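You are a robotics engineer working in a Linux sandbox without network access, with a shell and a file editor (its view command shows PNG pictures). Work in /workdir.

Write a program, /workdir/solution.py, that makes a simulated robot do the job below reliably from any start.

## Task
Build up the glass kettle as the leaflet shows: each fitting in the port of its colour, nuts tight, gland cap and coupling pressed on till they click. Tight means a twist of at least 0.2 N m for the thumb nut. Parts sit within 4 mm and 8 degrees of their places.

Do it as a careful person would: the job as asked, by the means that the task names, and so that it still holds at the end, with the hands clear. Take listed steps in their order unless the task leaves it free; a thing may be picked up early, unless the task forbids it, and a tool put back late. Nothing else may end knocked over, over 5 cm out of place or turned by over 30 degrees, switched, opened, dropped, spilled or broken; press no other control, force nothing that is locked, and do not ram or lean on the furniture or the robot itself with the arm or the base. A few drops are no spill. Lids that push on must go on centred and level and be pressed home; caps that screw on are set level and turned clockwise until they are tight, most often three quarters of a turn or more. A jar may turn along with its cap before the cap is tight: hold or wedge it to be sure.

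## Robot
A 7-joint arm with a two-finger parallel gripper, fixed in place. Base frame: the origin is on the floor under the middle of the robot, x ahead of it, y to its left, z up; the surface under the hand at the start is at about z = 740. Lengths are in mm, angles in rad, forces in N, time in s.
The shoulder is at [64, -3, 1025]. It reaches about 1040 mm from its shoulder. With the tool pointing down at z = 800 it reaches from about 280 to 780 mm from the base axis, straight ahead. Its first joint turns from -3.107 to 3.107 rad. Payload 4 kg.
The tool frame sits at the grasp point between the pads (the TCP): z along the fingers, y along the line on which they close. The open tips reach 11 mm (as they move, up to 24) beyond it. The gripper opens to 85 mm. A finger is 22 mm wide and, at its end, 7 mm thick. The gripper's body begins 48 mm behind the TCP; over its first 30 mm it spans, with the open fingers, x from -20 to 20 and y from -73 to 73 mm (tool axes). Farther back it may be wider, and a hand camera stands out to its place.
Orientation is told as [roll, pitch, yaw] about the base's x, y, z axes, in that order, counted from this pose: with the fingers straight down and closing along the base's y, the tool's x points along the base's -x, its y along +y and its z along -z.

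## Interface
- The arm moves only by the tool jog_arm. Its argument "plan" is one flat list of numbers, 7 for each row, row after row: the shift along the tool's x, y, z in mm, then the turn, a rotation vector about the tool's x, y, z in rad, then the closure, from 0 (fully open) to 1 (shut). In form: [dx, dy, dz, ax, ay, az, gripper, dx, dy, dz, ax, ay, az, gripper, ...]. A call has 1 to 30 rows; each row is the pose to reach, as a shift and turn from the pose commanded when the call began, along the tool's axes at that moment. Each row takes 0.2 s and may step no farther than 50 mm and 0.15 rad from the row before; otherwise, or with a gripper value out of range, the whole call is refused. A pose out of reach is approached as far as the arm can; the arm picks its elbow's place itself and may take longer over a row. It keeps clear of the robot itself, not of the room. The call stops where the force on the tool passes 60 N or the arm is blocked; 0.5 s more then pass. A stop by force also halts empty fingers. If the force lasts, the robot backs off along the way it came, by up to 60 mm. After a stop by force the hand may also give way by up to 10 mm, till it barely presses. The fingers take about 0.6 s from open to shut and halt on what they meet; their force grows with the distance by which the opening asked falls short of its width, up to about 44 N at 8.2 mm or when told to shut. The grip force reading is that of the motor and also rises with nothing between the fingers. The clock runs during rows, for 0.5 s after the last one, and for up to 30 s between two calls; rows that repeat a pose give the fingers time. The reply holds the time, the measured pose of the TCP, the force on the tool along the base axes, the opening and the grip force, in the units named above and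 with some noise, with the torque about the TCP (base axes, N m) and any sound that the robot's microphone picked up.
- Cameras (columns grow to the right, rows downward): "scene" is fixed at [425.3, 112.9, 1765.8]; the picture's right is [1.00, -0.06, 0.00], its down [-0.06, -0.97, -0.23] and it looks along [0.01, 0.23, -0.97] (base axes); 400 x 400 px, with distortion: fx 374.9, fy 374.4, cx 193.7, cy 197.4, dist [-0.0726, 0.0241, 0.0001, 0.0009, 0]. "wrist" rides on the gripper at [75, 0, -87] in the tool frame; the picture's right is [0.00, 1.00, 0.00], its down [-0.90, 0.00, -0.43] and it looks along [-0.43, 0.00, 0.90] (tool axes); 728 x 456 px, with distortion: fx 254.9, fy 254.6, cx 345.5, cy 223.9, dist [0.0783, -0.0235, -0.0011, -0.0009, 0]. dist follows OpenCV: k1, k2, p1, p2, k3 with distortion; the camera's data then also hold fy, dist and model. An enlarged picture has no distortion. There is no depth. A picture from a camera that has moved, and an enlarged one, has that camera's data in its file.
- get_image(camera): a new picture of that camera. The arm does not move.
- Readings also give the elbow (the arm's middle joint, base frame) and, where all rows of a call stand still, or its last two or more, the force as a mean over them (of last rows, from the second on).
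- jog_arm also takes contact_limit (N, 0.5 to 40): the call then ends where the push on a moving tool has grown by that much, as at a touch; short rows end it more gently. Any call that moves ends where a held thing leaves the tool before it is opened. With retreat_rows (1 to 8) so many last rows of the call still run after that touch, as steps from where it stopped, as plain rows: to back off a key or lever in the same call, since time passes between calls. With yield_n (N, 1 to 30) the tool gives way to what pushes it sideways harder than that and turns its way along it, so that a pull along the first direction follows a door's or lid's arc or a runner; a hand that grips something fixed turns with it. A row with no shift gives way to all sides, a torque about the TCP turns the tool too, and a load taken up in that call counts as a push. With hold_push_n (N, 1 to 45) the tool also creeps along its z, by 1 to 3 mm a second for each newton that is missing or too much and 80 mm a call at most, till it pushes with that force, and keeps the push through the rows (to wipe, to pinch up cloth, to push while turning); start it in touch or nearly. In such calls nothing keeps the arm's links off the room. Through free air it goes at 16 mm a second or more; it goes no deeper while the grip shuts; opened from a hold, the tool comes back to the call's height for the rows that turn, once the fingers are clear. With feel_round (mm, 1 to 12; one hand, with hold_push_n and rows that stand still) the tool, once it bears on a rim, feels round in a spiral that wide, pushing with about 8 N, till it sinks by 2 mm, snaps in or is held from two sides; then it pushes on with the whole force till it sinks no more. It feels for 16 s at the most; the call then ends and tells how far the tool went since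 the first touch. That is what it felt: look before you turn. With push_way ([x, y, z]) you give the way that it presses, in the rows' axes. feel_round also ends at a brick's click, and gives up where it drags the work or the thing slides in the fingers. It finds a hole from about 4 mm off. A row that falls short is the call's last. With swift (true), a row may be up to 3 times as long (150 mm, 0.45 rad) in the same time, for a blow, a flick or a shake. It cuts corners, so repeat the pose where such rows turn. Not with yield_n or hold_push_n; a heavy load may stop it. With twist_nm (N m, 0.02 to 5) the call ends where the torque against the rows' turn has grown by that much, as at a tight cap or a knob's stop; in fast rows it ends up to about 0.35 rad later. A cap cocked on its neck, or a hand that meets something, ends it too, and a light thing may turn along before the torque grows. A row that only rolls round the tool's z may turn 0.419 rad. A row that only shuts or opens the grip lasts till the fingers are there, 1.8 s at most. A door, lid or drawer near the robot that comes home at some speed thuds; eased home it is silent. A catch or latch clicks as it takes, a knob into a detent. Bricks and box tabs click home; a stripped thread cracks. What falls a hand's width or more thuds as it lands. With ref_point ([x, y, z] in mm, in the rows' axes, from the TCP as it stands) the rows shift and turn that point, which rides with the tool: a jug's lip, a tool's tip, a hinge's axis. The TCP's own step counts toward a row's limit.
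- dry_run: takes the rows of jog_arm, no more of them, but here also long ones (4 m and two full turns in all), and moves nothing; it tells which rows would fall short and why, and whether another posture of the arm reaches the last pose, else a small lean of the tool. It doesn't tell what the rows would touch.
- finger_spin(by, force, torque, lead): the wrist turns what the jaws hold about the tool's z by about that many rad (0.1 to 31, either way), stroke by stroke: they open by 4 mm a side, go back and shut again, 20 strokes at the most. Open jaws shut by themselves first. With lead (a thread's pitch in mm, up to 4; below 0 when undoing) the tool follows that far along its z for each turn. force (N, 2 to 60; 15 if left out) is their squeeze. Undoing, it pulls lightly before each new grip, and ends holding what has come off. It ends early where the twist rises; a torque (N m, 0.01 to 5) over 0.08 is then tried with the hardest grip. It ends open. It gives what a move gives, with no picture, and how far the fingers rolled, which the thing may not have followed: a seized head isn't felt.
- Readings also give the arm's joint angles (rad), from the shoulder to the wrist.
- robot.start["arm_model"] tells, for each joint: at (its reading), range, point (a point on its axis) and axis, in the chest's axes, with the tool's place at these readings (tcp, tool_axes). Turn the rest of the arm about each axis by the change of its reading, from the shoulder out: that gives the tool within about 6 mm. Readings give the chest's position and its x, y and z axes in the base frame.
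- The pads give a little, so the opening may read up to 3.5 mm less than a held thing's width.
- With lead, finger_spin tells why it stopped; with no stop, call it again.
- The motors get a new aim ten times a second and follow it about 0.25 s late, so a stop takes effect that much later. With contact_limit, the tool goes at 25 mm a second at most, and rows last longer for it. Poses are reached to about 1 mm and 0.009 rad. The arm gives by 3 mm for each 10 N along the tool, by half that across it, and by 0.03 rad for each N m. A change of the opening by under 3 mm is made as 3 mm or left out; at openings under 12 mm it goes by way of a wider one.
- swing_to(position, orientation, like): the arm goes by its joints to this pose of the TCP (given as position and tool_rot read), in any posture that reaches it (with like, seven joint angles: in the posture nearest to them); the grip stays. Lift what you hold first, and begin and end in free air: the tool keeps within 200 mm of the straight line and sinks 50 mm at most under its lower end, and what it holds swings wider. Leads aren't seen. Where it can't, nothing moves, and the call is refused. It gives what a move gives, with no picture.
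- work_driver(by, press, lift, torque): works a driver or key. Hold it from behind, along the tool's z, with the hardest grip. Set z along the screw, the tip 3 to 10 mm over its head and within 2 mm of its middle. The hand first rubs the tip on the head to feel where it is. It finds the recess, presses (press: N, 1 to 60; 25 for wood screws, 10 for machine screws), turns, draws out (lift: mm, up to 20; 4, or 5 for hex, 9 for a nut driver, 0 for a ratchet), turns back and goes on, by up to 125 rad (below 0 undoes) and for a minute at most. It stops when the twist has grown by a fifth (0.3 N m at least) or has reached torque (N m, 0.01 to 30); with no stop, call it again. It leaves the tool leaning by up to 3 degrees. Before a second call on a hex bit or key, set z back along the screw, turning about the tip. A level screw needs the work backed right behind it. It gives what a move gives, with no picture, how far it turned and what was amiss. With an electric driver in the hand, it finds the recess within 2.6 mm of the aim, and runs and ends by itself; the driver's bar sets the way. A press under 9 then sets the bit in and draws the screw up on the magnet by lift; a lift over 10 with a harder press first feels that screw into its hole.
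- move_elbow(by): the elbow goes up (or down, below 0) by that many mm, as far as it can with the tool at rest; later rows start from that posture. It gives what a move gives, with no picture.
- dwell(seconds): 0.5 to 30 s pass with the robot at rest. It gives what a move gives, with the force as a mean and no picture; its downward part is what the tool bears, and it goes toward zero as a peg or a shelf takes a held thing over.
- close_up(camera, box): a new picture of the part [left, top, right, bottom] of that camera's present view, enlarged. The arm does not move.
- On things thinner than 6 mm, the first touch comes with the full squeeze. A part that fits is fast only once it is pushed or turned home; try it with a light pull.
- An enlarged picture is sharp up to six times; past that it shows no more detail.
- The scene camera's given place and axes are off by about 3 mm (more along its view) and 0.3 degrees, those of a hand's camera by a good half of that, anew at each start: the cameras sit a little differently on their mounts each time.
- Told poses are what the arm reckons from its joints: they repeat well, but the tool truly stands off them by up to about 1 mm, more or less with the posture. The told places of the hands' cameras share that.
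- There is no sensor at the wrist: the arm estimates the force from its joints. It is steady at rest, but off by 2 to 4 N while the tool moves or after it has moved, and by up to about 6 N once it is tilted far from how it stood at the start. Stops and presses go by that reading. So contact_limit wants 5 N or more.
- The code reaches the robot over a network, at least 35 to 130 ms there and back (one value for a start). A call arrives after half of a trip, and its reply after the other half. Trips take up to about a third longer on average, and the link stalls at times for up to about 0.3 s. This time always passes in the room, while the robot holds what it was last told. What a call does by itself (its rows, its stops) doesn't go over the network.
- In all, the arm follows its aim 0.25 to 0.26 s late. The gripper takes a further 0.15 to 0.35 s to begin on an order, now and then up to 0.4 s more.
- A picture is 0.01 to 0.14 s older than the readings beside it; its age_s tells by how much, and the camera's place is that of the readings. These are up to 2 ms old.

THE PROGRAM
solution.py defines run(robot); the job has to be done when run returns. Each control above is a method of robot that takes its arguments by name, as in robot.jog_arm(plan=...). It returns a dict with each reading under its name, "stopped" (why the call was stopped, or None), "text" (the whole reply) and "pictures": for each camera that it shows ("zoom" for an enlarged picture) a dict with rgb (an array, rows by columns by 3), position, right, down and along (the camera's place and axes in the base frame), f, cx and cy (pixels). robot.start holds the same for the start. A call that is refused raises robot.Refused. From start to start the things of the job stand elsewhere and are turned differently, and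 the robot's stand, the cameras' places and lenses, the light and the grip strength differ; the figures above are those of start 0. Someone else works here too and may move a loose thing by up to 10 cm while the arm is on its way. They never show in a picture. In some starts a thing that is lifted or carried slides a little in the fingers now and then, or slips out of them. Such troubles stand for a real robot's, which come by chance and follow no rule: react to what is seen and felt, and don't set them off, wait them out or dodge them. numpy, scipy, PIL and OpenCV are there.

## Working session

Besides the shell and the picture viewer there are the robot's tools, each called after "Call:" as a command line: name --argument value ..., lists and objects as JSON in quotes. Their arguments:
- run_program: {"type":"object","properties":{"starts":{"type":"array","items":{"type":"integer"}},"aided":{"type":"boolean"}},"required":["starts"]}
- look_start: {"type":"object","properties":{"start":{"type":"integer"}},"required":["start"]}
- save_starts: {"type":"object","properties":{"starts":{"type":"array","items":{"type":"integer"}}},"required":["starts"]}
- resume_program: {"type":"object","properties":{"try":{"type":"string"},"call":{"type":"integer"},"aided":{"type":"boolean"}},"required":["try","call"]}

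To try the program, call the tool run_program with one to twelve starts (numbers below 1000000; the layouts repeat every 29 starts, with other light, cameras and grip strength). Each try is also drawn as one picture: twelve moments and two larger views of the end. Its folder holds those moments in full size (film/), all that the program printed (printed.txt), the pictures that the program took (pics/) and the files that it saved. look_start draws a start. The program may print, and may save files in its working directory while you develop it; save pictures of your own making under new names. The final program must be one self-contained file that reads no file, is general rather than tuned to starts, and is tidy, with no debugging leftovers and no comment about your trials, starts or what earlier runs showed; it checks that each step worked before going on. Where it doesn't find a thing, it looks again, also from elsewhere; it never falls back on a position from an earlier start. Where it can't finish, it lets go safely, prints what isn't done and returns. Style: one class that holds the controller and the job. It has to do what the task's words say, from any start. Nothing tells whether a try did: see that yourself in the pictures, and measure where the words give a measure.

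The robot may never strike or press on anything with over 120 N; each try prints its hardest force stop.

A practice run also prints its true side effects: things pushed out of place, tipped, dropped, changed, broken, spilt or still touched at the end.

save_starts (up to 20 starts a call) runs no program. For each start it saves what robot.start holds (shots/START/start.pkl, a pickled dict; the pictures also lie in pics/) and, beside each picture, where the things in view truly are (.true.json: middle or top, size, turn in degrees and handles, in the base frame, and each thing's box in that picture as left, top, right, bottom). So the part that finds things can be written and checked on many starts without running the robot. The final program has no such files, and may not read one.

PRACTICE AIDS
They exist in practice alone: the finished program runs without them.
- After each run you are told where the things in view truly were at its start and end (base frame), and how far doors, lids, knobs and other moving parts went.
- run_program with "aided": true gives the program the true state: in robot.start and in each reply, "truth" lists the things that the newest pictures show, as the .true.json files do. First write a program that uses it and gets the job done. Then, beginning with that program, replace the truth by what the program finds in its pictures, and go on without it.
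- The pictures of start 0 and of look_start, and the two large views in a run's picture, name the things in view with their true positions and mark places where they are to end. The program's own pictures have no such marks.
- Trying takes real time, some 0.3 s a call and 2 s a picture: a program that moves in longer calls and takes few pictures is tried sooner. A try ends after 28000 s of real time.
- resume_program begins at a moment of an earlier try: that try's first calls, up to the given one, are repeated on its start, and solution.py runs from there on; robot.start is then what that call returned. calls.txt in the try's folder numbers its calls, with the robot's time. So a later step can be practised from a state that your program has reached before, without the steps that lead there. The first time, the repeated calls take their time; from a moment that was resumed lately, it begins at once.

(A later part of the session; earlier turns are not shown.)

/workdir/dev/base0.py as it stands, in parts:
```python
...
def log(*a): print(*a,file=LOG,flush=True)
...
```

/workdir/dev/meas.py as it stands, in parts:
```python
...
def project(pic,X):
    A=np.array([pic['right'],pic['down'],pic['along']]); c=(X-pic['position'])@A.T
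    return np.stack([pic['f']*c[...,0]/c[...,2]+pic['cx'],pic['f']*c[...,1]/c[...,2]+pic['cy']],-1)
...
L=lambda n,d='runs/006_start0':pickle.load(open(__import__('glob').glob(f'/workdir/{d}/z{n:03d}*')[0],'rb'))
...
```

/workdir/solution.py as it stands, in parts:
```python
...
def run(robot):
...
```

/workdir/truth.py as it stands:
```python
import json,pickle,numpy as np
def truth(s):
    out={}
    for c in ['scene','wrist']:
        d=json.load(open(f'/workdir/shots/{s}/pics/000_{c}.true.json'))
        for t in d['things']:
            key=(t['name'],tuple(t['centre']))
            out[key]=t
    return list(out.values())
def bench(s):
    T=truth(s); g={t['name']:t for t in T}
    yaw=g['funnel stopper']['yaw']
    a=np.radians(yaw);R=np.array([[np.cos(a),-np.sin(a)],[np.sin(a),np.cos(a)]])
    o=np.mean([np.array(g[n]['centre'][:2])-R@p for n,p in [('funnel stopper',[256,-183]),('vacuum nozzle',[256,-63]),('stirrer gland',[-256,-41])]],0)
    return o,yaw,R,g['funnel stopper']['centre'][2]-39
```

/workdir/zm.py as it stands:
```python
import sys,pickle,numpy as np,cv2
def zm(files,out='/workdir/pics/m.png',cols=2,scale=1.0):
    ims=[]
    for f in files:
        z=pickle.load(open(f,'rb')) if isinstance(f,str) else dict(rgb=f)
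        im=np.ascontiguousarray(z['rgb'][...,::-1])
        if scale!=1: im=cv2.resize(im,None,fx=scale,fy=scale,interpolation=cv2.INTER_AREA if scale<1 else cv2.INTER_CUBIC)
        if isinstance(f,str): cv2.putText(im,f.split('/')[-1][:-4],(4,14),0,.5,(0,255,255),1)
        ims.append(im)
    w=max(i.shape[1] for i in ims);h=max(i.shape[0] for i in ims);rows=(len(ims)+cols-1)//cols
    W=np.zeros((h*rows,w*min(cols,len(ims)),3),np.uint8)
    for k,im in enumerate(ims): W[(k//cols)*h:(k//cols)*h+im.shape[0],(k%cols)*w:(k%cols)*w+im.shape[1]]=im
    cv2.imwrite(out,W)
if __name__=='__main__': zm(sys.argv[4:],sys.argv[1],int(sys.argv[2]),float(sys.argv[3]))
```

View /workdir/pics/m.png

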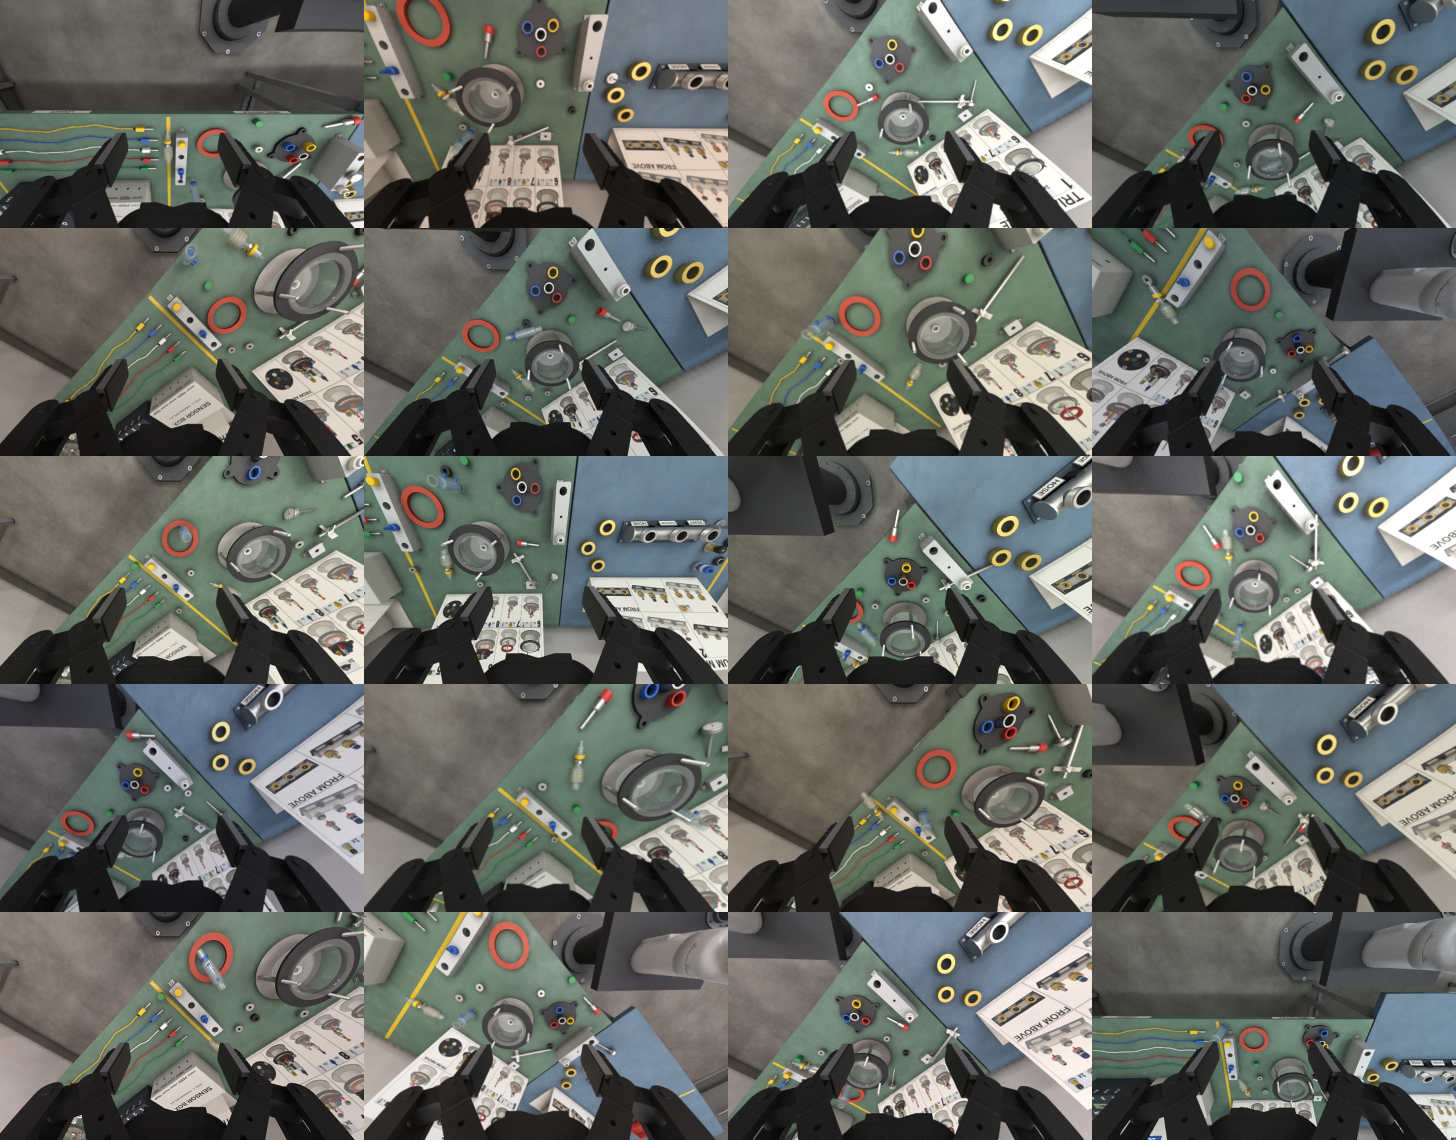

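```bash
cd /workdir; python3 - <<'E'
import sys; sys.path.insert(0,'/workdir/dev')
from meas import *
def s(n,name,pts,d='runs/006_start0'):
    p=L(n,d) if isinstance(n,int) else dict(rgb=cv2.imread(n)[...,::-1]); c=np.log(cv2.blur(p['rgb'].astype(np.float32),(5,5))+4); out=[]
    for x,y in pts:
        q=c[int(y),int(x)]; out.append('(%.2f %.2f %.2f)'%(q[0]-q[1]+.17,q[2]-q[1]+.128,q.max()-np.log(125)))
    print(name,*out)
s(1,'flange',[(200,214),(361,45),(525,214),(361,385)]); s(1,'glassrim',[(361,90),(488,218)]); s(1,'inside',[(320,228),(361,170),(265,220)]); s(1,'stud',[(175,178),(195,183),(502,83),(490,98)])
s(1,'green',[(553,306),(538,298)]); s(1,'nut',[(672,262),(659,262),(632,262)])
s(4,'plate',[(250,200),(420,300),(400,130)]); s(4,'red',[(250,110),(277,95),(310,145)]); s(4,'blue',[(468,190),(410,195)]); s(4,'yel',[(310,327),(330,280)]); s(4,'mid',[(340,240),(340,205)]); s(4,'floor',[(500,400),(600,300),(690,230)]); s(4,'rack',[(20,420),(60,330)])
s(8,'pocket',[(210,185),(200,240),(290,215),(290,250),(420,260),(420,278)]); s(9,'thermo',[(500,130),(470,75),(340,257),(250,325)])
s(10,'funnel',[(240,370),(300,290),(350,230),(465,130),(425,170),(312,270),(100,100),(392,201)])
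s(11,'cond',[(355,128),(355,245),(320,250),(355,390),(389,300),(355,95),(445,185),(555,200),(220,190),(120,215),(70,60),(535,25)])
s(12,'condtop',[(375,160),(375,180),(375,200),(375,250)]); s(16,'gland',[(320,200),(360,262),(360,330),(100,150),(220,410),(240,350)]); s(17,'cap',[(340,190),(310,270),(350,280)]); s(15,'nut',[(420,340),(340,190),(370,298)])
s(7,'paddle',[(250,190),(290,240),(355,320),(460,120),(215,325)])
s('runs/004_start0/pics/003_zoom.png','ring',[(90,100),(220,110),(150,50),(700,420)])
E
```

```text
flange (0.19 0.14 -0.21) (0.18 0.14 -0.41) (0.20 0.13 -0.60) (0.20 0.14 -0.29)
glassrim (0.16 0.13 0.02) (0.17 0.12 -0.05)
inside (0.16 0.10 0.41) (0.16 0.10 0.36) (0.20 0.07 -0.06)
stud (0.17 0.13 0.73) (0.23 0.05 0.14) (0.21 0.09 0.60) (0.21 0.10 0.27)
green (-0.46 -0.33 0.10) (-0.58 -0.37 -0.34)
nut (0.22 0.09 0.46) (0.00 -0.03 -1.03) (0.01 -0.03 -0.30)
plate (0.18 0.14 -0.54) (0.19 0.15 -0.32) (0.18 0.14 -0.42)
red (1.16 0.07 0.50) (1.25 0.05 0.46) (1.15 0.08 0.05)
blue (-0.11 0.57 0.43) (-0.17 0.61 0.31)
yel (0.36 -0.89 0.61) (0.37 -1.07 0.61)
mid (0.20 0.10 0.60) (0.06 0.04 -1.25)
floor (0.16 0.15 -0.45) (0.05 0.05 -0.37) (0.21 0.06 -0.17)
rack (0.18 0.12 0.52) (0.18 0.06 -0.28)
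pocket (1.02 0.09 0.56) (0.92 0.01 0.25) (0.17 0.13 0.72) (0.17 0.06 -0.05) (0.17 0.13 0.73) (0.17 0.08 0.22)
thermo (0.20 0.11 0.66) (0.27 0.06 -0.03) (0.20 0.10 0.43) (0.20 0.07 -0.03)
funnel (0.14 0.10 0.38) (0.14 0.10 0.24) (0.13 0.08 0.09) (0.16 0.10 0.43) (0.34 -0.65 0.71) (0.14 0.10 0.28) (0.36 -1.02 0.50) (0.19 0.09 0.69)
cond (-0.34 0.68 -0.06) (0.06 0.14 0.23) (0.12 0.02 0.06) (0.13 0.08 0.41) (-0.30 0.70 0.39) (0.16 0.01 0.01) (1.13 0.08 0.53) (-0.52 -0.35 0.20) (-0.10 0.57 0.54) (0.35 -1.25 0.72) (0.35 -1.29 0.73) (-0.44 0.75 0.44)
condtop (0.08 0.06 -0.13) (0.11 0.10 0.13) (0.01 0.21 0.19) (0.05 0.04 -0.48)
gland (0.21 0.06 0.23) (0.21 0.05 0.32) (0.22 0.06 -0.15) (0.01 0.25 0.24) (0.35 -0.44 0.59) (0.20 -0.34 -0.20)
cap (0.06 0.02 -1.29) (0.20 0.14 -0.56) (0.16 0.14 -1.60)
nut (0.23 0.08 0.26) (-0.01 -0.04 -0.36) (0.06 -0.04 -1.04)
paddle (0.20 0.06 0.28) (0.20 0.08 0.43) (0.20 0.08 0.56) (0.21 0.09 0.34) (0.20 0.10 0.68)
ring (0.93 -0.03 0.52) (0.92 -0.05 0.53) (0.03 0.02 -0.22) (0.00 0.27 0.15)
```

```bash
cd /workdir
cat > dev/a_geom.py <<'E'
"""Builds up the glass kettle in the order of its leaflet.

Every part is described as one or more solids of revolution. The hand camera finds the parts by
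their colours and measures them by fitting their edges, on the bench, in the fingers and in place.
Lengths are in mm, angles in rad; a pose is a pair (origin, axes) in the base frame.
"""
import itertools
from functools import lru_cache

import cv2
import numpy as np
from scipy import ndimage
from scipy.spatial.transform import Rotation

UP = np.array([0.0, 0.0, 1.0])
TOOL_DOWN = np.diag([-1.0, 1.0, -1.0])
TABLE_Z = 740.0
CAMERA_AT = np.array([75.0, 0.0, -87.5])
CAMERA_LEAN = 0.4454


# ---------------------------------------------------------------- geometry

def unit(v):
    v = np.asarray(v, float)
    return v / np.maximum(np.linalg.norm(v, axis=-1, keepdims=True), 1e-12)


def turn(vector):
    """Rotation matrices for rotation vectors."""
    return Rotation.from_rotvec(np.array(vector, float)).as_matrix()


def turn_of(matrix):
    """Rotation vectors for rotation matrices."""
    return Rotation.from_matrix(matrix).as_rotvec()


def heading(angle):
    return np.stack([np.cos(angle), np.sin(angle), np.zeros_like(angle)], -1)


def azimuth(v):
    return np.arctan2(v[1], v[0])


def wrap(angle):
    return (angle + np.pi) % (2 * np.pi) - np.pi


def angle_between(a, b):
    return np.arccos(np.clip(unit(a) @ unit(b), -1, 1))


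def frame(z, x=(0.8, 0.6, 0.01)):
    """Axes with the given z, and x as near to the given one as can be."""
    z = unit(z)
    y = unit(np.cross(z, x))
    return np.stack([np.cross(y, z), y, z], -1)


def tool_down(yaw, lean=0.0):
    """Tool axes with the fingers down; the camera is on the side opposite to yaw."""
    return turn(UP * yaw) @ TOOL_DOWN @ turn([0, lean, 0])


def compose(a, b):
    return a[0] + a[1] @ b[0], a[1] @ b[1]


def inverse(a):
    return -a[1].T @ a[0], a[1].T


def placed(pose, points):
    return pose[0] + np.asarray(points, float) @ pose[1].T


def sphere(count):
    """Evenly spread directions."""
    k = np.arange(count) + 0.5
    z = 1 - 2 * k / count
    return heading(k * np.pi * (3 - 5 ** 0.5)) * np.sqrt(1 - z * z)[:, None] + z[:, None] * UP


E
cat > dev/b_models.py <<'E'
# ---------------------------------------------------------------- the parts and the hand

RED, YELLOW, BLUE, GREEN, BLACK, HOLE, WHITE, STEEL, MIRROR, GLASS, COIL, BLADES, AIR = range(13)

STUD_CIRCLE, STUD_TOP = 70.0, 140.0
STUDS = STUD_CIRCLE * heading(np.radians([90.0, 210.0, 330.0]))
PORTS = dict(zip((RED, YELLOW, BLUE), 37.0 * heading(np.radians([270.0, 30.0, 150.0]))))


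def solid(*outline, at=(0.0, 0.0)):
    """Faces (x, y, r0, h0, r1, h1, material) of a solid of revolution.

    The outline lists radius and height, and the material wherever it changes.
    """
    faces, material = [], None
    for a, b in zip(outline, outline[1:]):
        material = a[2] if len(a) > 2 else material
        faces.append((at[0], at[1], a[0], a[1], b[0], b[1] + 0.01 * (a[1] == b[1]), material))
    return faces


SHAPES = {name: np.array(faces, float) for name, faces in {
    "kettle": solid((61, 87, BLACK), (83, 87), (83, 95), (61, 95, GLASS), (61, 105), (48, 105), (48, 87))
    + solid((11.5, 10, WHITE), (11.5, 25), (9, 25), (5.6, 20), (5.6, 10))
    + sum((solid((4, 95, STEEL), (4, 139), (3.2, 140, WHITE), (0, 140), at=p) for p in STUDS), []),
    "ring": solid((42, 0, RED), (60, 0), (60, 12), (42, 12), (42, 0)),
    "stirrer": solid((0, 0, STEEL), (3, 0), (5, 2), (5, 18, WHITE), (9, 18, BLADES), (9, 19), (25, 19),
                     (25, 35), (9, 35), (9, 36, WHITE), (5, 36, STEEL), (5, 178), (3, 180), (0, 180)),
    "plate": solid((0, 0, BLACK), (60, 0), (60, 12), (13, 12, MIRROR), (13, 44, WHITE), (10.6, 44, STEEL),
                   (9.4, 42, HOLE), (9.4, 0))
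    + sum((solid((4.6, 0, BLACK), (11, 0), (11, 12), (4.6, 12, HOLE), (4.6, 0), (0, 0), at=p)
           for p in STUDS), [])
    + sum((solid((13, 12, colour), (13, 28), (10.6, 28), (9.4, 26), (9.4, 12.1, HOLE), (0, 12.1), at=p)
           for colour, p in PORTS.items()), []),
    "nut": solid((4.3, 0, WHITE), (8, 0, MIRROR), (8, 4, WHITE), (12.3, 4, MIRROR), (13, 5), (13, 16),
                 (12.3, 17, WHITE), (4.3, 17, HOLE), (4.3, 0)),
    "gland": solid((5.5, 0, WHITE), (7.5, 0), (9, 2), (9, 20), (13, 20), (13, 36), (8.7, 36), (8.7, 44.5),
                   (7.5, 46), (5.5, 46, HOLE), (5.5, 0)),
    "cap": solid((9, 0, BLACK), (13, 0), (13, 13), (12, 14), (5.5, 14, HOLE), (5.5, 10), (9, 10), (9, 0)),
    "coupling": solid((5.2, 15, HOLE), (5.2, 0, GREEN), (11, 0), (11, 21), (10, 22), (0, 22)),
    "pocket": solid((0, 0, STEEL), (3, 0), (5, 2), (5, 46), (7, 46), (9, 49), (9, 68, RED), (12, 68),
                    (12, 84), (4.5, 84), (3, 82, HOLE), (3, 70), (0, 70)),
    "thermometer": solid((0, 0, STEEL), (0.7, 0), (2.5, 4), (2.5, 72), (8, 72), (8, 78), (16, 78), (17, 79),
                         (17, 89), (16, 90, WHITE), (0, 90)),
    "funnel": solid((0, 0, GLASS), (2.5, 0), (4, 12), (7, 12), (9, 15), (9, 34, YELLOW), (12, 34), (12, 44),
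                    (6, 44, GLASS), (6, 60), (17, 72), (17, 104), (12, 111), (12, 129), (8.3, 129), (8.3, 111))
    + sum((solid((17.1, h - 0.5, YELLOW), (17.1, h + 0.5)) for h in (78, 86, 94, 102)), []),
    "stopper": solid((0, 0, YELLOW), (6.5, 0), (8, 2), (8, 16), (11, 16), (11, 28), (9, 30), (0, 30)),
    "condenser": solid((6, 0, GLASS), (7, 0), (9, 3), (9, 20, BLUE), (12, 20), (12, 30), (8, 30, GLASS),
                       (16, 36, COIL), (16, 101, GLASS), (12, 107), (12, 126), (8.3, 126), (8.3, 107)),
    "nozzle": solid((2.5, 0, BLUE), (6.5, 0), (8, 2), (8, 16), (11, 16), (11, 26), (9, 28), (4.5, 28),
                    (4.5, 46), (3, 49), (2.3, 49, HOLE), (2.3, 0)),
}.items()}


def length_of(shape):
    return round(SHAPES[shape][:, [3, 5]].max(), 1)


def finger_reach(width):
    """How far the finger tips stand beyond the TCP at an opening."""
    return np.sqrt(57.5 ** 2 - (width / 2 - 5.7) ** 2) - 33.0


def hand_boxes(width):
    """The fingers, palm and camera as boxes (low corner, high corner) in the tool frame."""
    w, tip = width / 2, finger_reach(width)
    boxes = [((-38, -38, -125), (38, 38, -62)), ((-20, -73, -85), (20, 73, -48))]
    for half, inner, outer, near, far in ((11, 0, 8, 0, 22), (11, 0, 16, 22, 38), (13.5, 0, 25, 38, 47),
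                                          (19.5, 0, 32, 47, 75)):
        boxes.append(((-half, w + inner, tip - far), (half, w + outer, tip - near)))
        boxes.append(((-half, -w - outer, tip - far), (half, -w - inner, tip - near)))
    return np.array(boxes, float)


E
cat > dev/c_vision.py <<'E'
# ---------------------------------------------------------------- pictures

#                     red  yellow  blue  green  black  hole  white
TYPICAL = np.array([(200, 62, 60), (235, 190, 60), (55, 90, 175), (55, 135, 75), (55, 55, 56), (15, 15, 15),
                    (200, 200, 198), (0, 0, 0), (0, 0, 0), (0, 0, 0), (0, 0, 0), (0, 0, 0), (100, 120, 108)], float)
OPPONENT = np.array([(1 / 3, 1 / 3, 1 / 3), (1.5, -1.5, 0), (0, -1.5, 1.5)])
MAT_TINT = np.array([-0.19, 0.0, -0.11])
RED_MAP, YELLOW_MAP, BLUE_MAP, GREEN_MAP, DARK_MAP, LIGHT_MAP, MAT_MAP, BLUE_MAT_MAP = range(8)


def balance_of(pictures):
    """Gains that bring the green mat in these pictures to a standard colour and brightness."""
    logs = np.vstack([np.log(cv2.blur(p["rgb"].astype(np.float32), (5, 5))[::3, ::3] + 1).reshape(-1, 3)
                      for p in pictures])
    tint = logs[:, [0, 2]] - logs[:, [1]]
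    greenish = (tint[:, 0] < -0.06) & (tint[:, 1] < 0.03) & (tint.sum(1) < -0.14) & (tint.sum(1) > -0.55)
    if greenish.sum() < 100:
        return np.ones(3)
    centre = np.median(tint[greenish], 0)
    for _ in range(3):
        mat = np.linalg.norm(tint - centre, axis=1) < 0.07
        centre = np.median(tint[mat], 0)
    return np.exp(MAT_TINT - [centre[0], 0, centre[1]]) * 120 / np.exp(np.median(logs[mat, 1]))


def make_view(picture, gains, mount=None, width=None):
    """A picture with its camera's pose; for the hand camera, corrected by how it sits on its mount."""
    rgb = picture["rgb"]
    if "dist" in picture:
        lens = np.array([(picture["f"], 0, picture["cx"]), (0, picture["fy"], picture["cy"]), (0, 0, 1)])
        plain = np.array([(picture["f"], 0, picture["cx"]), (0, picture["f"], picture["cy"]), (0, 0, 1)])
        rgb = cv2.undistort(rgb, lens, np.array(picture["dist"], float), None, plain)
    axes = frame(picture["along"], picture["right"])
    view = {"rgb": rgb.astype(np.float32) * np.float32(gains), "f": picture["f"], "width": width,
            "centre": np.array([picture["cx"], picture["cy"]]),
            "eye": np.array(picture["position"], float), "axes": axes}
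    if mount is not None:
        tool_axes = axes @ camera_axes().T
        view["tool"] = (view["eye"] - tool_axes @ CAMERA_AT, tool_axes)
        remount(view, mount)
    return view


def camera_axes():
    return frame([-np.sin(CAMERA_LEAN), 0, np.cos(CAMERA_LEAN)], [0, 1, 0])


def remount(view, mount):
    view["eye"], view["axes"] = compose(view["tool"], (CAMERA_AT + mount[:3], turn(mount[3:]) @ camera_axes()))


def project(view, points):
    """Pixels and depths of points."""
    local = (points - view["eye"]) @ view["axes"]
    depth = np.maximum(local[..., 2], 1.0)
    return view["f"] * local[..., :2] / depth[..., None] + view["centre"], depth


def rays_of(view, pixels):
    slopes = (np.asarray(pixels, float) - view["centre"]) / view["f"]
    return unit(np.concatenate([slopes, np.ones(slopes.shape[:-1] + (1,))], -1) @ view["axes"].T)


def in_picture(view, pixels, margin=0):
    height, width = view["rgb"].shape[:2]
    return ((pixels >= margin) & (pixels <= np.array([width, height]) - 1 - margin)).all(-1)


def rectify(view, image, corner, cell, size, z, outside=0):
    """The image as it falls on the level plane at height z, as a grid with rows along y."""
    lens = np.array([(view["f"], 0, view["centre"][0]), (0, view["f"], view["centre"][1]), (0, 0, 1)])
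    plane = np.array([(cell, 0, corner[0]), (0, cell, corner[1]), (0, 0, z)], float)
    plane[:, 2] -= view["eye"]
    to_camera = view["axes"].T @ plane
    grid = cv2.warpPerspective(image, lens @ to_camera, size, flags=cv2.INTER_LINEAR | cv2.WARP_INVERSE_MAP,
                               borderValue=outside)
    ahead = to_camera[2, 0] * np.arange(size[0]) + to_camera[2, 1] * np.arange(size[1])[:, None] > -to_camera[2, 2]
    grid[~ahead] = outside
    return grid


def behind_hand(view, points):
    """Which points the hand hides from its own camera."""
    if "tool" not in view:
        return np.zeros(len(points), bool)
    to_tool = inverse(view["tool"])
    eye = placed(to_tool, view["eye"])
    ways = placed(to_tool, points) - eye + 1e-9
    spans = (hand_boxes(view["width"] + 2)[None] - eye) / ways[:, None, None]
    enter, leave = spans.min(2).max(-1), spans.max(2).min(-1)
    return ((enter < leave) & (enter < 1) & (leave > 0)).any(1)


def open_part(view):
    """Mask of the pixels that show the room and not the hand."""
    if "open" not in view:
        mask = (view["rgb"].max(-1) > 0).astype(np.uint8)
        if "tool" in view:
            for box in hand_boxes(view["width"]):
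                corners = np.array(list(itertools.product(*(box + [[-2], [2]]).T)))
                pixels = project(view, placed(view["tool"], corners))[0]
                cv2.fillConvexPoly(mask, cv2.convexHull(np.clip(pixels, -2e4, 2e4).astype(np.int32)), 0)
        view["open"] = mask.astype(np.float32)
    return view["open"]


def colour_maps(view):
    """How far each pixel is red, yellow, blue, green, dark, light, green mat or blue mat."""
    if "maps" not in view:
        def above(value, level, softness):
            return np.clip(0.5 + (value - level) / softness, 0, 1)

        logs = np.log(cv2.GaussianBlur(view["rgb"], (0, 0), 0.8) + 3)
        u, v = logs[..., 0] - logs[..., 1], logs[..., 2] - logs[..., 1]
        light = logs.max(-1) - np.log(123, dtype=np.float32)
        red = above(u, 0.42, 0.2) * above(v, -0.5, 0.2)
        yellow = above(-v, 0.4, 0.2) * above(u, -0.1, 0.1) * (1 - red)
        blue = above(v, 0.33, 0.14)
        green = above(-u, 0.43, 0.15) * above(-v, 0.2, 0.1)
        rest = np.clip(1 - red - yellow - blue - green, 0, 1)
        lit = above(light, -0.95, 0.3)
        mat = rest * lit * above(-u - 0.6 * v, 0.14, 0.08) * above(-u, 0.08, 0.05) * above(-v, 0.0, 0.06)
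        blue_mat = (rest - mat) * lit * above(v - u, 0.2, 0.1)
        grey = rest - mat - blue_mat
        pale = above(light, -0.1, 0.3)
        maps = np.stack([red, yellow, blue, green, grey * (1 - pale), grey * pale, mat, blue_mat], -1)
        view["maps"] = (maps * open_part(view)[..., None]).astype(np.float16)
    return view["maps"]


def cast(faces, eye, rays):
    """Distance to and material of what rays from an eye meet first, all in a shape's own frame."""
    x, y, r0, h0, r1, h1, material = faces.T
    slope = (r1 - r0) / (h1 - h0)
    ex, ey, radius = eye[0] - x, eye[1] - y, r0 + slope * (eye[2] - h0)
    dx, dy, dz = rays.T[:, :, None]
    a = dx * dx + dy * dy - (slope * dz) ** 2 + 1e-12
    b = ex * dx + ey * dy - radius * slope * dz
    square = b * b - a * (ex * ex + ey * ey - radius * radius)
    root = np.sqrt(np.maximum(square, 0))
    nearest = np.full(square.shape, np.inf)
    for t in ((-b - root) / a, (-b + root) / a):
        share = (eye[2] + t * dz - h0) / (h1 - h0)
        nearest = np.where((square > 0) & (t > 0) & (share >= 0) & (share <= 1), np.minimum(nearest, t), nearest)
    distance = nearest.min(1)
    return distance, np.where(np.isfinite(distance), material[nearest.argmin(1)], AIR).astype(int)


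def outline_of(faces, eye, spacing):
    """Points and directions along all rims and flanks of a shape, and which of them are flanks."""
    points, ways, flank = [], [], []
    rims = np.unique(np.vstack([faces[:, :4], faces[:, [0, 1, 4, 5]]]).round(1), axis=0)
    for x, y, r, h in rims[rims[:, 2] > 1]:
        count = int(np.clip(2 * np.pi * r / spacing, 12, 140))
        out = heading(np.arange(count) * 2 * np.pi / count)
        points.append([x, y, h] + r * out)
        ways.append(np.cross(UP, out))
        flank += [False] * count
    for x, y, r0, h0, r1, h1, _ in faces[np.abs(faces[:, 5] - faces[:, 3]) > 2.5]:
        count = int(np.clip(abs(h1 - h0) / spacing, 1, 40))
        slope = (r1 - r0) / (h1 - h0)
        h = h0 + (h1 - h0) * (np.arange(count) + 0.5) / count
        r = r0 + slope * (h - h0)
        cosine = (r[0] + slope * (eye[2] - h[0])) / max(np.hypot(eye[0] - x, eye[1] - y), 1e-6)
        for side in (-1, 1) if abs(cosine) < 1 else ():
            out = heading(azimuth(eye[:2] - [x, y]) + side * np.arccos(cosine))
            points.append([x, y, 0] + r[:, None] * out + h[:, None] * UP)
            ways.append(np.tile(unit(slope * out + UP), (count, 1)))
            flank += [True] * count
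    return np.vstack(points), np.vstack(ways), np.array(flank)


def edges_of(shape, pose, view, others=()):
    """The edges of a shape that a view should show, each with the change of colour across it."""
    faces = SHAPES[shape]
    eye = placed(inverse(pose), view["eye"])
    points, ways, flank = outline_of(faces, eye, max(1.5, 4 * np.linalg.norm(eye) / view["f"]))
    keep = in_picture(view, project(view, placed(pose, points))[0], 3) & ~behind_hand(view, placed(pose, points))
    points, ways, flank = points[keep], ways[keep], flank[keep]
    across = unit(np.cross(ways, points - eye))
    (near_a, a), (near_b, b) = (cast(faces, eye, unit(points + side * across - eye)) for side in (0.3, -0.3))
    distance = np.linalg.norm(points - eye, axis=1)
    keep = (np.maximum(near_a, near_b) > distance - 1.0) & (np.minimum(near_a, near_b) < distance + 4.0)
    keep &= (a != BLADES) & (b != BLADES) & ~((a == b) & (flank | np.isin(a, (GLASS, COIL, HOLE, MIRROR, BLACK))))
    keep &= ~(np.isin(a, (GLASS, COIL)) & np.isin(b, (GLASS, COIL)))
    for other, other_pose in others:
        to_other = inverse(other_pose)
        origin = placed(to_other, view["eye"])
        keep &= cast(SHAPES[other], origin, unit(placed(to_other, placed(pose, points)) - origin))[0] > distance - 0.5
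    points, across, flank, a, b = points[keep], across[keep], flank[keep], a[keep], b[keep]
    coloured = (a <= GREEN) | (b <= GREEN)
    vague = (a > WHITE) & (a < AIR), (b > WHITE) & (b < AIR)
    change = (TYPICAL[np.where(vague[0], AIR, a)] - TYPICAL[np.where(vague[1], AIR, b)]) @ OPPONENT.T
    change[coloured & (a != HOLE) & (b != HOLE), 0] = 0
    unsigned = (a == b) | ((vague[0] | vague[1]) & (np.minimum(a, b) > WHITE))
    change[unsigned] = 0
    shiny = (np.isin(a, (STEEL, MIRROR)) | np.isin(b, (STEEL, MIRROR))) & (np.maximum(a, b) == AIR)
    weight = np.where(shiny & flank, 0.15, np.where(unsigned, 0.4, 1.0))
    return {"points": points, "across": across, "change": unit(change), "unsigned": unsigned, "weight": weight}


def edge_pixels(edges, pose, view):
    """Where the edges lie in the picture, the directions across them, and their size of a pixel."""
    pixels, depth = project(view, placed(pose, edges["points"]))
    normals = unit(project(view, placed(pose, edges["points"] + edges["across"]))[0] - pixels)
    return pixels, normals, depth / view["f"]


def edge_strength(edges, view, pixels, normals, steps):
    """Contrast of the expected kind at so many pixels across each edge."""
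    if "opponent" not in view:
        view["opponent"] = cv2.GaussianBlur(view["rgb"] @ np.float32(OPPONENT.T), (0, 0), 0.8)
    along = normals[:, ::-1] * [1, -1]

    def sample(shift):
        at = pixels[:, None] + (steps + shift)[None, :, None] * normals[:, None]
        return sum(cv2.remap(view["opponent"], np.float32(at + k * along[:, None]), None, cv2.INTER_LINEAR,
                             borderMode=cv2.BORDER_REPLICATE) for k in (-1.5, 0, 1.5)) / 3

    a, b = sample(1.2), sample(-1.2)
    signed = np.maximum(np.einsum("nkc,nc->nk", a - b, edges["change"]), 0)
    contrast = np.where(edges["unsigned"][:, None], np.linalg.norm(a - b, axis=-1), signed)
    return contrast, (a[..., 0] + b[..., 0]) / 2 + 25


def nearest_edges(edges, pose, view, reach):
    """For each edge: how far off (mm) the likeliest edge within reach lies, and how distinct it is."""
    pixels, normals, scale = edge_pixels(edges, pose, view)
    span = max(reach / np.median(scale), 2.0)
    stride = max(0.5, span / 30)
    steps = np.arange(-np.ceil(span / stride) - 1, np.ceil(span / stride) + 2) * stride
    contrast, brightness = edge_strength(edges, view, pixels, normals, steps)
    left, mid, right = contrast[:, :-2], contrast[:, 1:-1], contrast[:, 2:]
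    relative = mid / brightness[:, 1:-1]
    merit = ((mid >= left) & (mid > right)) * relative ** 2 / (relative ** 2 + 0.09 ** 2)
    best = (merit * np.exp(-(steps[1:-1] / span) ** 2)).argmax(1)
    rows = np.arange(len(best))
    left, mid, right = left[rows, best], mid[rows, best], right[rows, best]
    offset = steps[1:-1][best] + stride * np.clip((right - left) / (2 * (2 * mid - left - right) + 1e-6), -0.5, 0.5)
    return offset * scale, merit[rows, best], scale


def best_shift(all_edges, pose, views, shifts):
    """The shift of a pose that lays its edges on the most contrast."""
    total = np.zeros(len(shifts))
    for edges, view in zip(all_edges, views):
        pixels, normals, scale = edge_pixels(edges, pose, view)
        offsets = (edges["across"] @ pose[1].T @ shifts.T) / scale[:, None]
        span = int(np.abs(offsets).max()) + 1
        contrast, brightness = edge_strength(edges, view, pixels, normals, np.arange(-span, span + 1.0))
        relative = contrast / brightness
        merit = ndimage.gaussian_filter1d(relative / (relative + 0.15), max(0.7, 0.4 / np.median(scale)), axis=1)
        total += edges["weight"] @ np.take_along_axis(merit, np.round(offsets).astype(int) + span, 1)
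    return shifts[total.argmax()]


def fit(shape, pose, views, spread, search=0.0, reach=2.0, others=(), mount=None, about=None, axes=np.eye(3)):
    """Fits a pose to the edges in some views.

    spread tells how far the pose may be off (three shifts, three turns, along axes and about a point).
    With mount, the hand camera's place on its mount is fitted too, in place.
    Returns the pose and the share of its edges that the views bear out.
    """
    middle = UP * length_of(shape) / 2 if about is None else about
    start = (placed(pose, middle), pose[1])
    basis = np.kron(np.eye(2), axes)
    count = 6 if mount is None else 12
    belief = np.diag(1 / np.array([1.0] * 6 + [2.0] * 3 + [0.004] * 3) ** 2)[:count, :count]
    belief[:6, :6] = basis @ np.diag(1 / np.array(spread, float) ** 2) @ basis.T

    def visible():
        pairs = [(edges_of(shape, pose, view, others), view) for view in views]
        return [pair for pair in pairs if len(pair[0]["points"]) > 10]

    pairs = visible()
    if pairs and search:
        grids = [np.linspace(-1, 1, 2 * int(min(search, 2 * s) / max(0.6, search / 9)) + 1) for s in spread[:3]]
        grids = [g * min(search, 2 * s) * (len(g) > 1) for g, s in zip(grids, spread[:3])]
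        shifts = np.array(list(itertools.product(*grids))) @ axes.T
        pose = (pose[0] + best_shift([e for e, _ in pairs], pose, [v for _, v in pairs], shifts), pose[1])
    support = 0.0
    for step, within in enumerate(np.geomspace(reach, 0.7, 9)):
        pairs = visible() if step % 3 == 0 else pairs
        if not pairs:
            return pose, 0.0
        centre = placed(pose, middle)
        state = np.r_[centre - start[0], turn_of(pose[1] @ start[1].T), () if mount is None else mount]
        normal, gradient, borne, due = belief.copy(), -belief @ state, 0.0, 0.0
        for edges, view in pairs:
            offset, merit, scale = nearest_edges(edges, pose, view, within)
            points, across = placed(pose, edges["points"]), edges["across"] @ pose[1].T
            rows = [across, np.cross(points - centre, across)]
            if mount is not None:
                rows += [-across @ view["tool"][1], -np.cross(points - view["eye"], across) @ view["tool"][1]]
            rows = np.hstack(rows)
            noise = 0.35 * within + 0.3 * scale
            weight = edges["weight"] * merit / (1 + (offset / noise) ** 2) / noise ** 2
            normal += rows.T @ (rows * weight[:, None])
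            gradient += rows.T @ (offset * weight)
            borne += edges["weight"] @ (merit * (np.abs(offset) < 0.45 + 0.7 * scale))
            due += edges["weight"].sum()
        change = np.linalg.solve(normal, gradient)
        rotation = turn(change[3:6]) @ pose[1]
        pose, support = (centre + change[:3] - rotation @ middle, rotation), borne / due
        if mount is not None:
            mount += change[6:]
            for view in views:
                remount(view, mount)
    return pose, support


def find_flange(views, corner=(-300.0, -900.0), cell=4.0, size=(350, 450)):
    """Likely places of the kettle's dark flange, the best first."""
    offsets = np.arange(-27, 28) * cell
    radius = np.hypot(offsets, offsets[:, None])
    band, inside, around = (radius > 65) & (radius < 79), radius < 55, (radius > 88) & (radius < 108)
    total = np.zeros(size[::-1], np.float32)
    for view in views:
        maps = np.float32(colour_maps(view))
        dark, light, seen = (rectify(view, image, corner, cell, size, TABLE_Z + 95)
                             for image in (maps[..., DARK_MAP], maps[..., LIGHT_MAP], open_part(view)))

        def mean(image, mask):
            return cv2.filter2D(image, -1, np.float32(mask / mask.sum()))

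        mat = rectify(view, maps[..., MAT_MAP], corner, cell, size, TABLE_Z + 95)
        total += (np.maximum(mean(dark, band) - mean(dark, inside | around), 0) * mean(mat, around)
                  * (0.3 + mean(light, inside)) * mean(seen, band))
    rows, columns = np.nonzero((total == ndimage.maximum_filter(total, 25)) & (total > 0.02))
    order = np.argsort(-total[rows, columns])
    return [np.array([corner[0] + cell * columns[k], corner[1] + cell * rows[k], TABLE_Z]) for k in order]


E
cat > dev/dbg.py <<'E'
import sys,glob,pickle,time
sys.path.insert(0,'/workdir')
exec(''.join(open(f).read() for f in sorted(glob.glob('/workdir/dev/[a-e]_*.py'))))
from zm import zm
from truth import truth,bench
def draw(view,items,pts=True):
    im=np.clip(view['rgb'],0,255).astype(np.uint8).copy()
    for shape,pose in items:
        e=edges_of(shape,pose,view)
        if len(e['points'])==0: continue
        px=edge_pixels(e,pose,view)[0]; off,m,sc=nearest_edges(e,pose,view,0.7)
        for u,ok in zip(px,(m>0.3)&(np.abs(off)<0.45+.7*sc)):
            cv2.circle(im,tuple((u*16).astype(int)),12,(0,255,255) if ok else (255,0,255),-1,cv2.LINE_AA,4)
    return im
def load(f): return pickle.load(open(f,'rb'))
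np.set_printoptions(suppress=True,linewidth=200,precision=3)
E
python3 - <<'E'
exec(open('/workdir/dev/dbg.py').read())
for s in range(29):
    st=load(f'/workdir/shots/{s}/start.pkl'); P=st['pictures']
    vs=[make_view(P['scene'],balance_of([P['scene']])),make_view(P['wrist'],balance_of([P['wrist']]),np.zeros(6),85)]
    t=time.time();c=find_flange(vs); o=bench(s)[0]
    print(s,[int(np.linalg.norm(x[:2]-o)) for x in c[:4]],end=' | ')
Z=[load(f) for f in sorted(glob.glob('/workdir/runs/006_start0/z*.pkl'))]
g=balance_of(Z[:10]); print(g)
m=np.zeros(6); V=[make_view(z,g,m,85) for z in Z]
pose=(np.array([444.3,408.7,740]),turn(UP*-np.pi/4))
for v in (V[0],V[2]):
    t=time.time();p,s=fit('kettle',pose,[v],(5,5,3,.002,.002,.02),search=6); print(p[0],turn_of(p[1]),s,time.time()-t)
p,s=fit('kettle',pose,[V[0],V[2]],(5,5,3,.002,.002,.02),reach=6,mount=m); print(p[0],s,m)
ims=[draw(V[0],[('kettle',p)]),draw(V[2],[('kettle',p)])]
for v in V: remount(v,m)
pose=(np.array([238,387,740.]),turn(UP*np.radians(129)))
p,s=fit('plate',pose,[V[3],V[4]],(5,5,3,.002,.002,.05),search=6); print(p[0],turn_of(p[1]),s)
ims+=[draw(V[3],[('plate',p)]),draw(V[4],[('plate',p)])]
zm(ims)
E
```

```text
0 [4, 214, 133, 132] | 1 [9, 541, 518, 197] | 2 [1, 292, 248, 236] | 3 [3, 268, 140, 133] | 4 [3, 138, 136, 232] | 5 [2, 292, 129, 209] | 6 [6, 118, 141, 582] | 7 [5, 132, 143, 135] | 8 [4, 264, 138, 392] | 9 [4, 583, 136, 135] | 10 [4, 138, 281, 135] | 11 [12, 131, 248, 212] | 12 [2, 137, 223, 133] | 13 [6, 290, 228, 188] | 14 [2, 551, 131, 692] | 15 [5, 133, 137, 125] | 16 [6, 255, 289, 194] | 17 [3, 139, 88, 130] | 18 [3, 488, 462, 570] | 19 [5, 562, 226, 292] | 20 [5, 135, 414, 520] | 21 [14, 277, 124, 250] | 22 [2, 582, 132, 136] | 23 [2, 564, 950, 213] | 24 [3, 182, 132, 208] | 25 [2, 187, 261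, 132] | 26 [1, 133, 617, 131] | 27 [10, 239, 305, 280] | 28 [0, 131, 238, 430] | [0.973 1.001 1.014]
[442.911 406.102 740.909] [-0.001 -0.001 -0.785] 0.7238689222625829 0.14968180656433105
[443.985 411.652 742.264] [-0.002 -0.003 -0.792] 0.4643570976658621 0.08232998847961426
[444.242 408.275 741.581] 0.6207345180209046 [ 3.269  0.729 -0.192 -0.002 -0.003  0.002]
[240.681 385.929 739.616] [-0.004 -0.001  2.242] 0.5558118333185513
```

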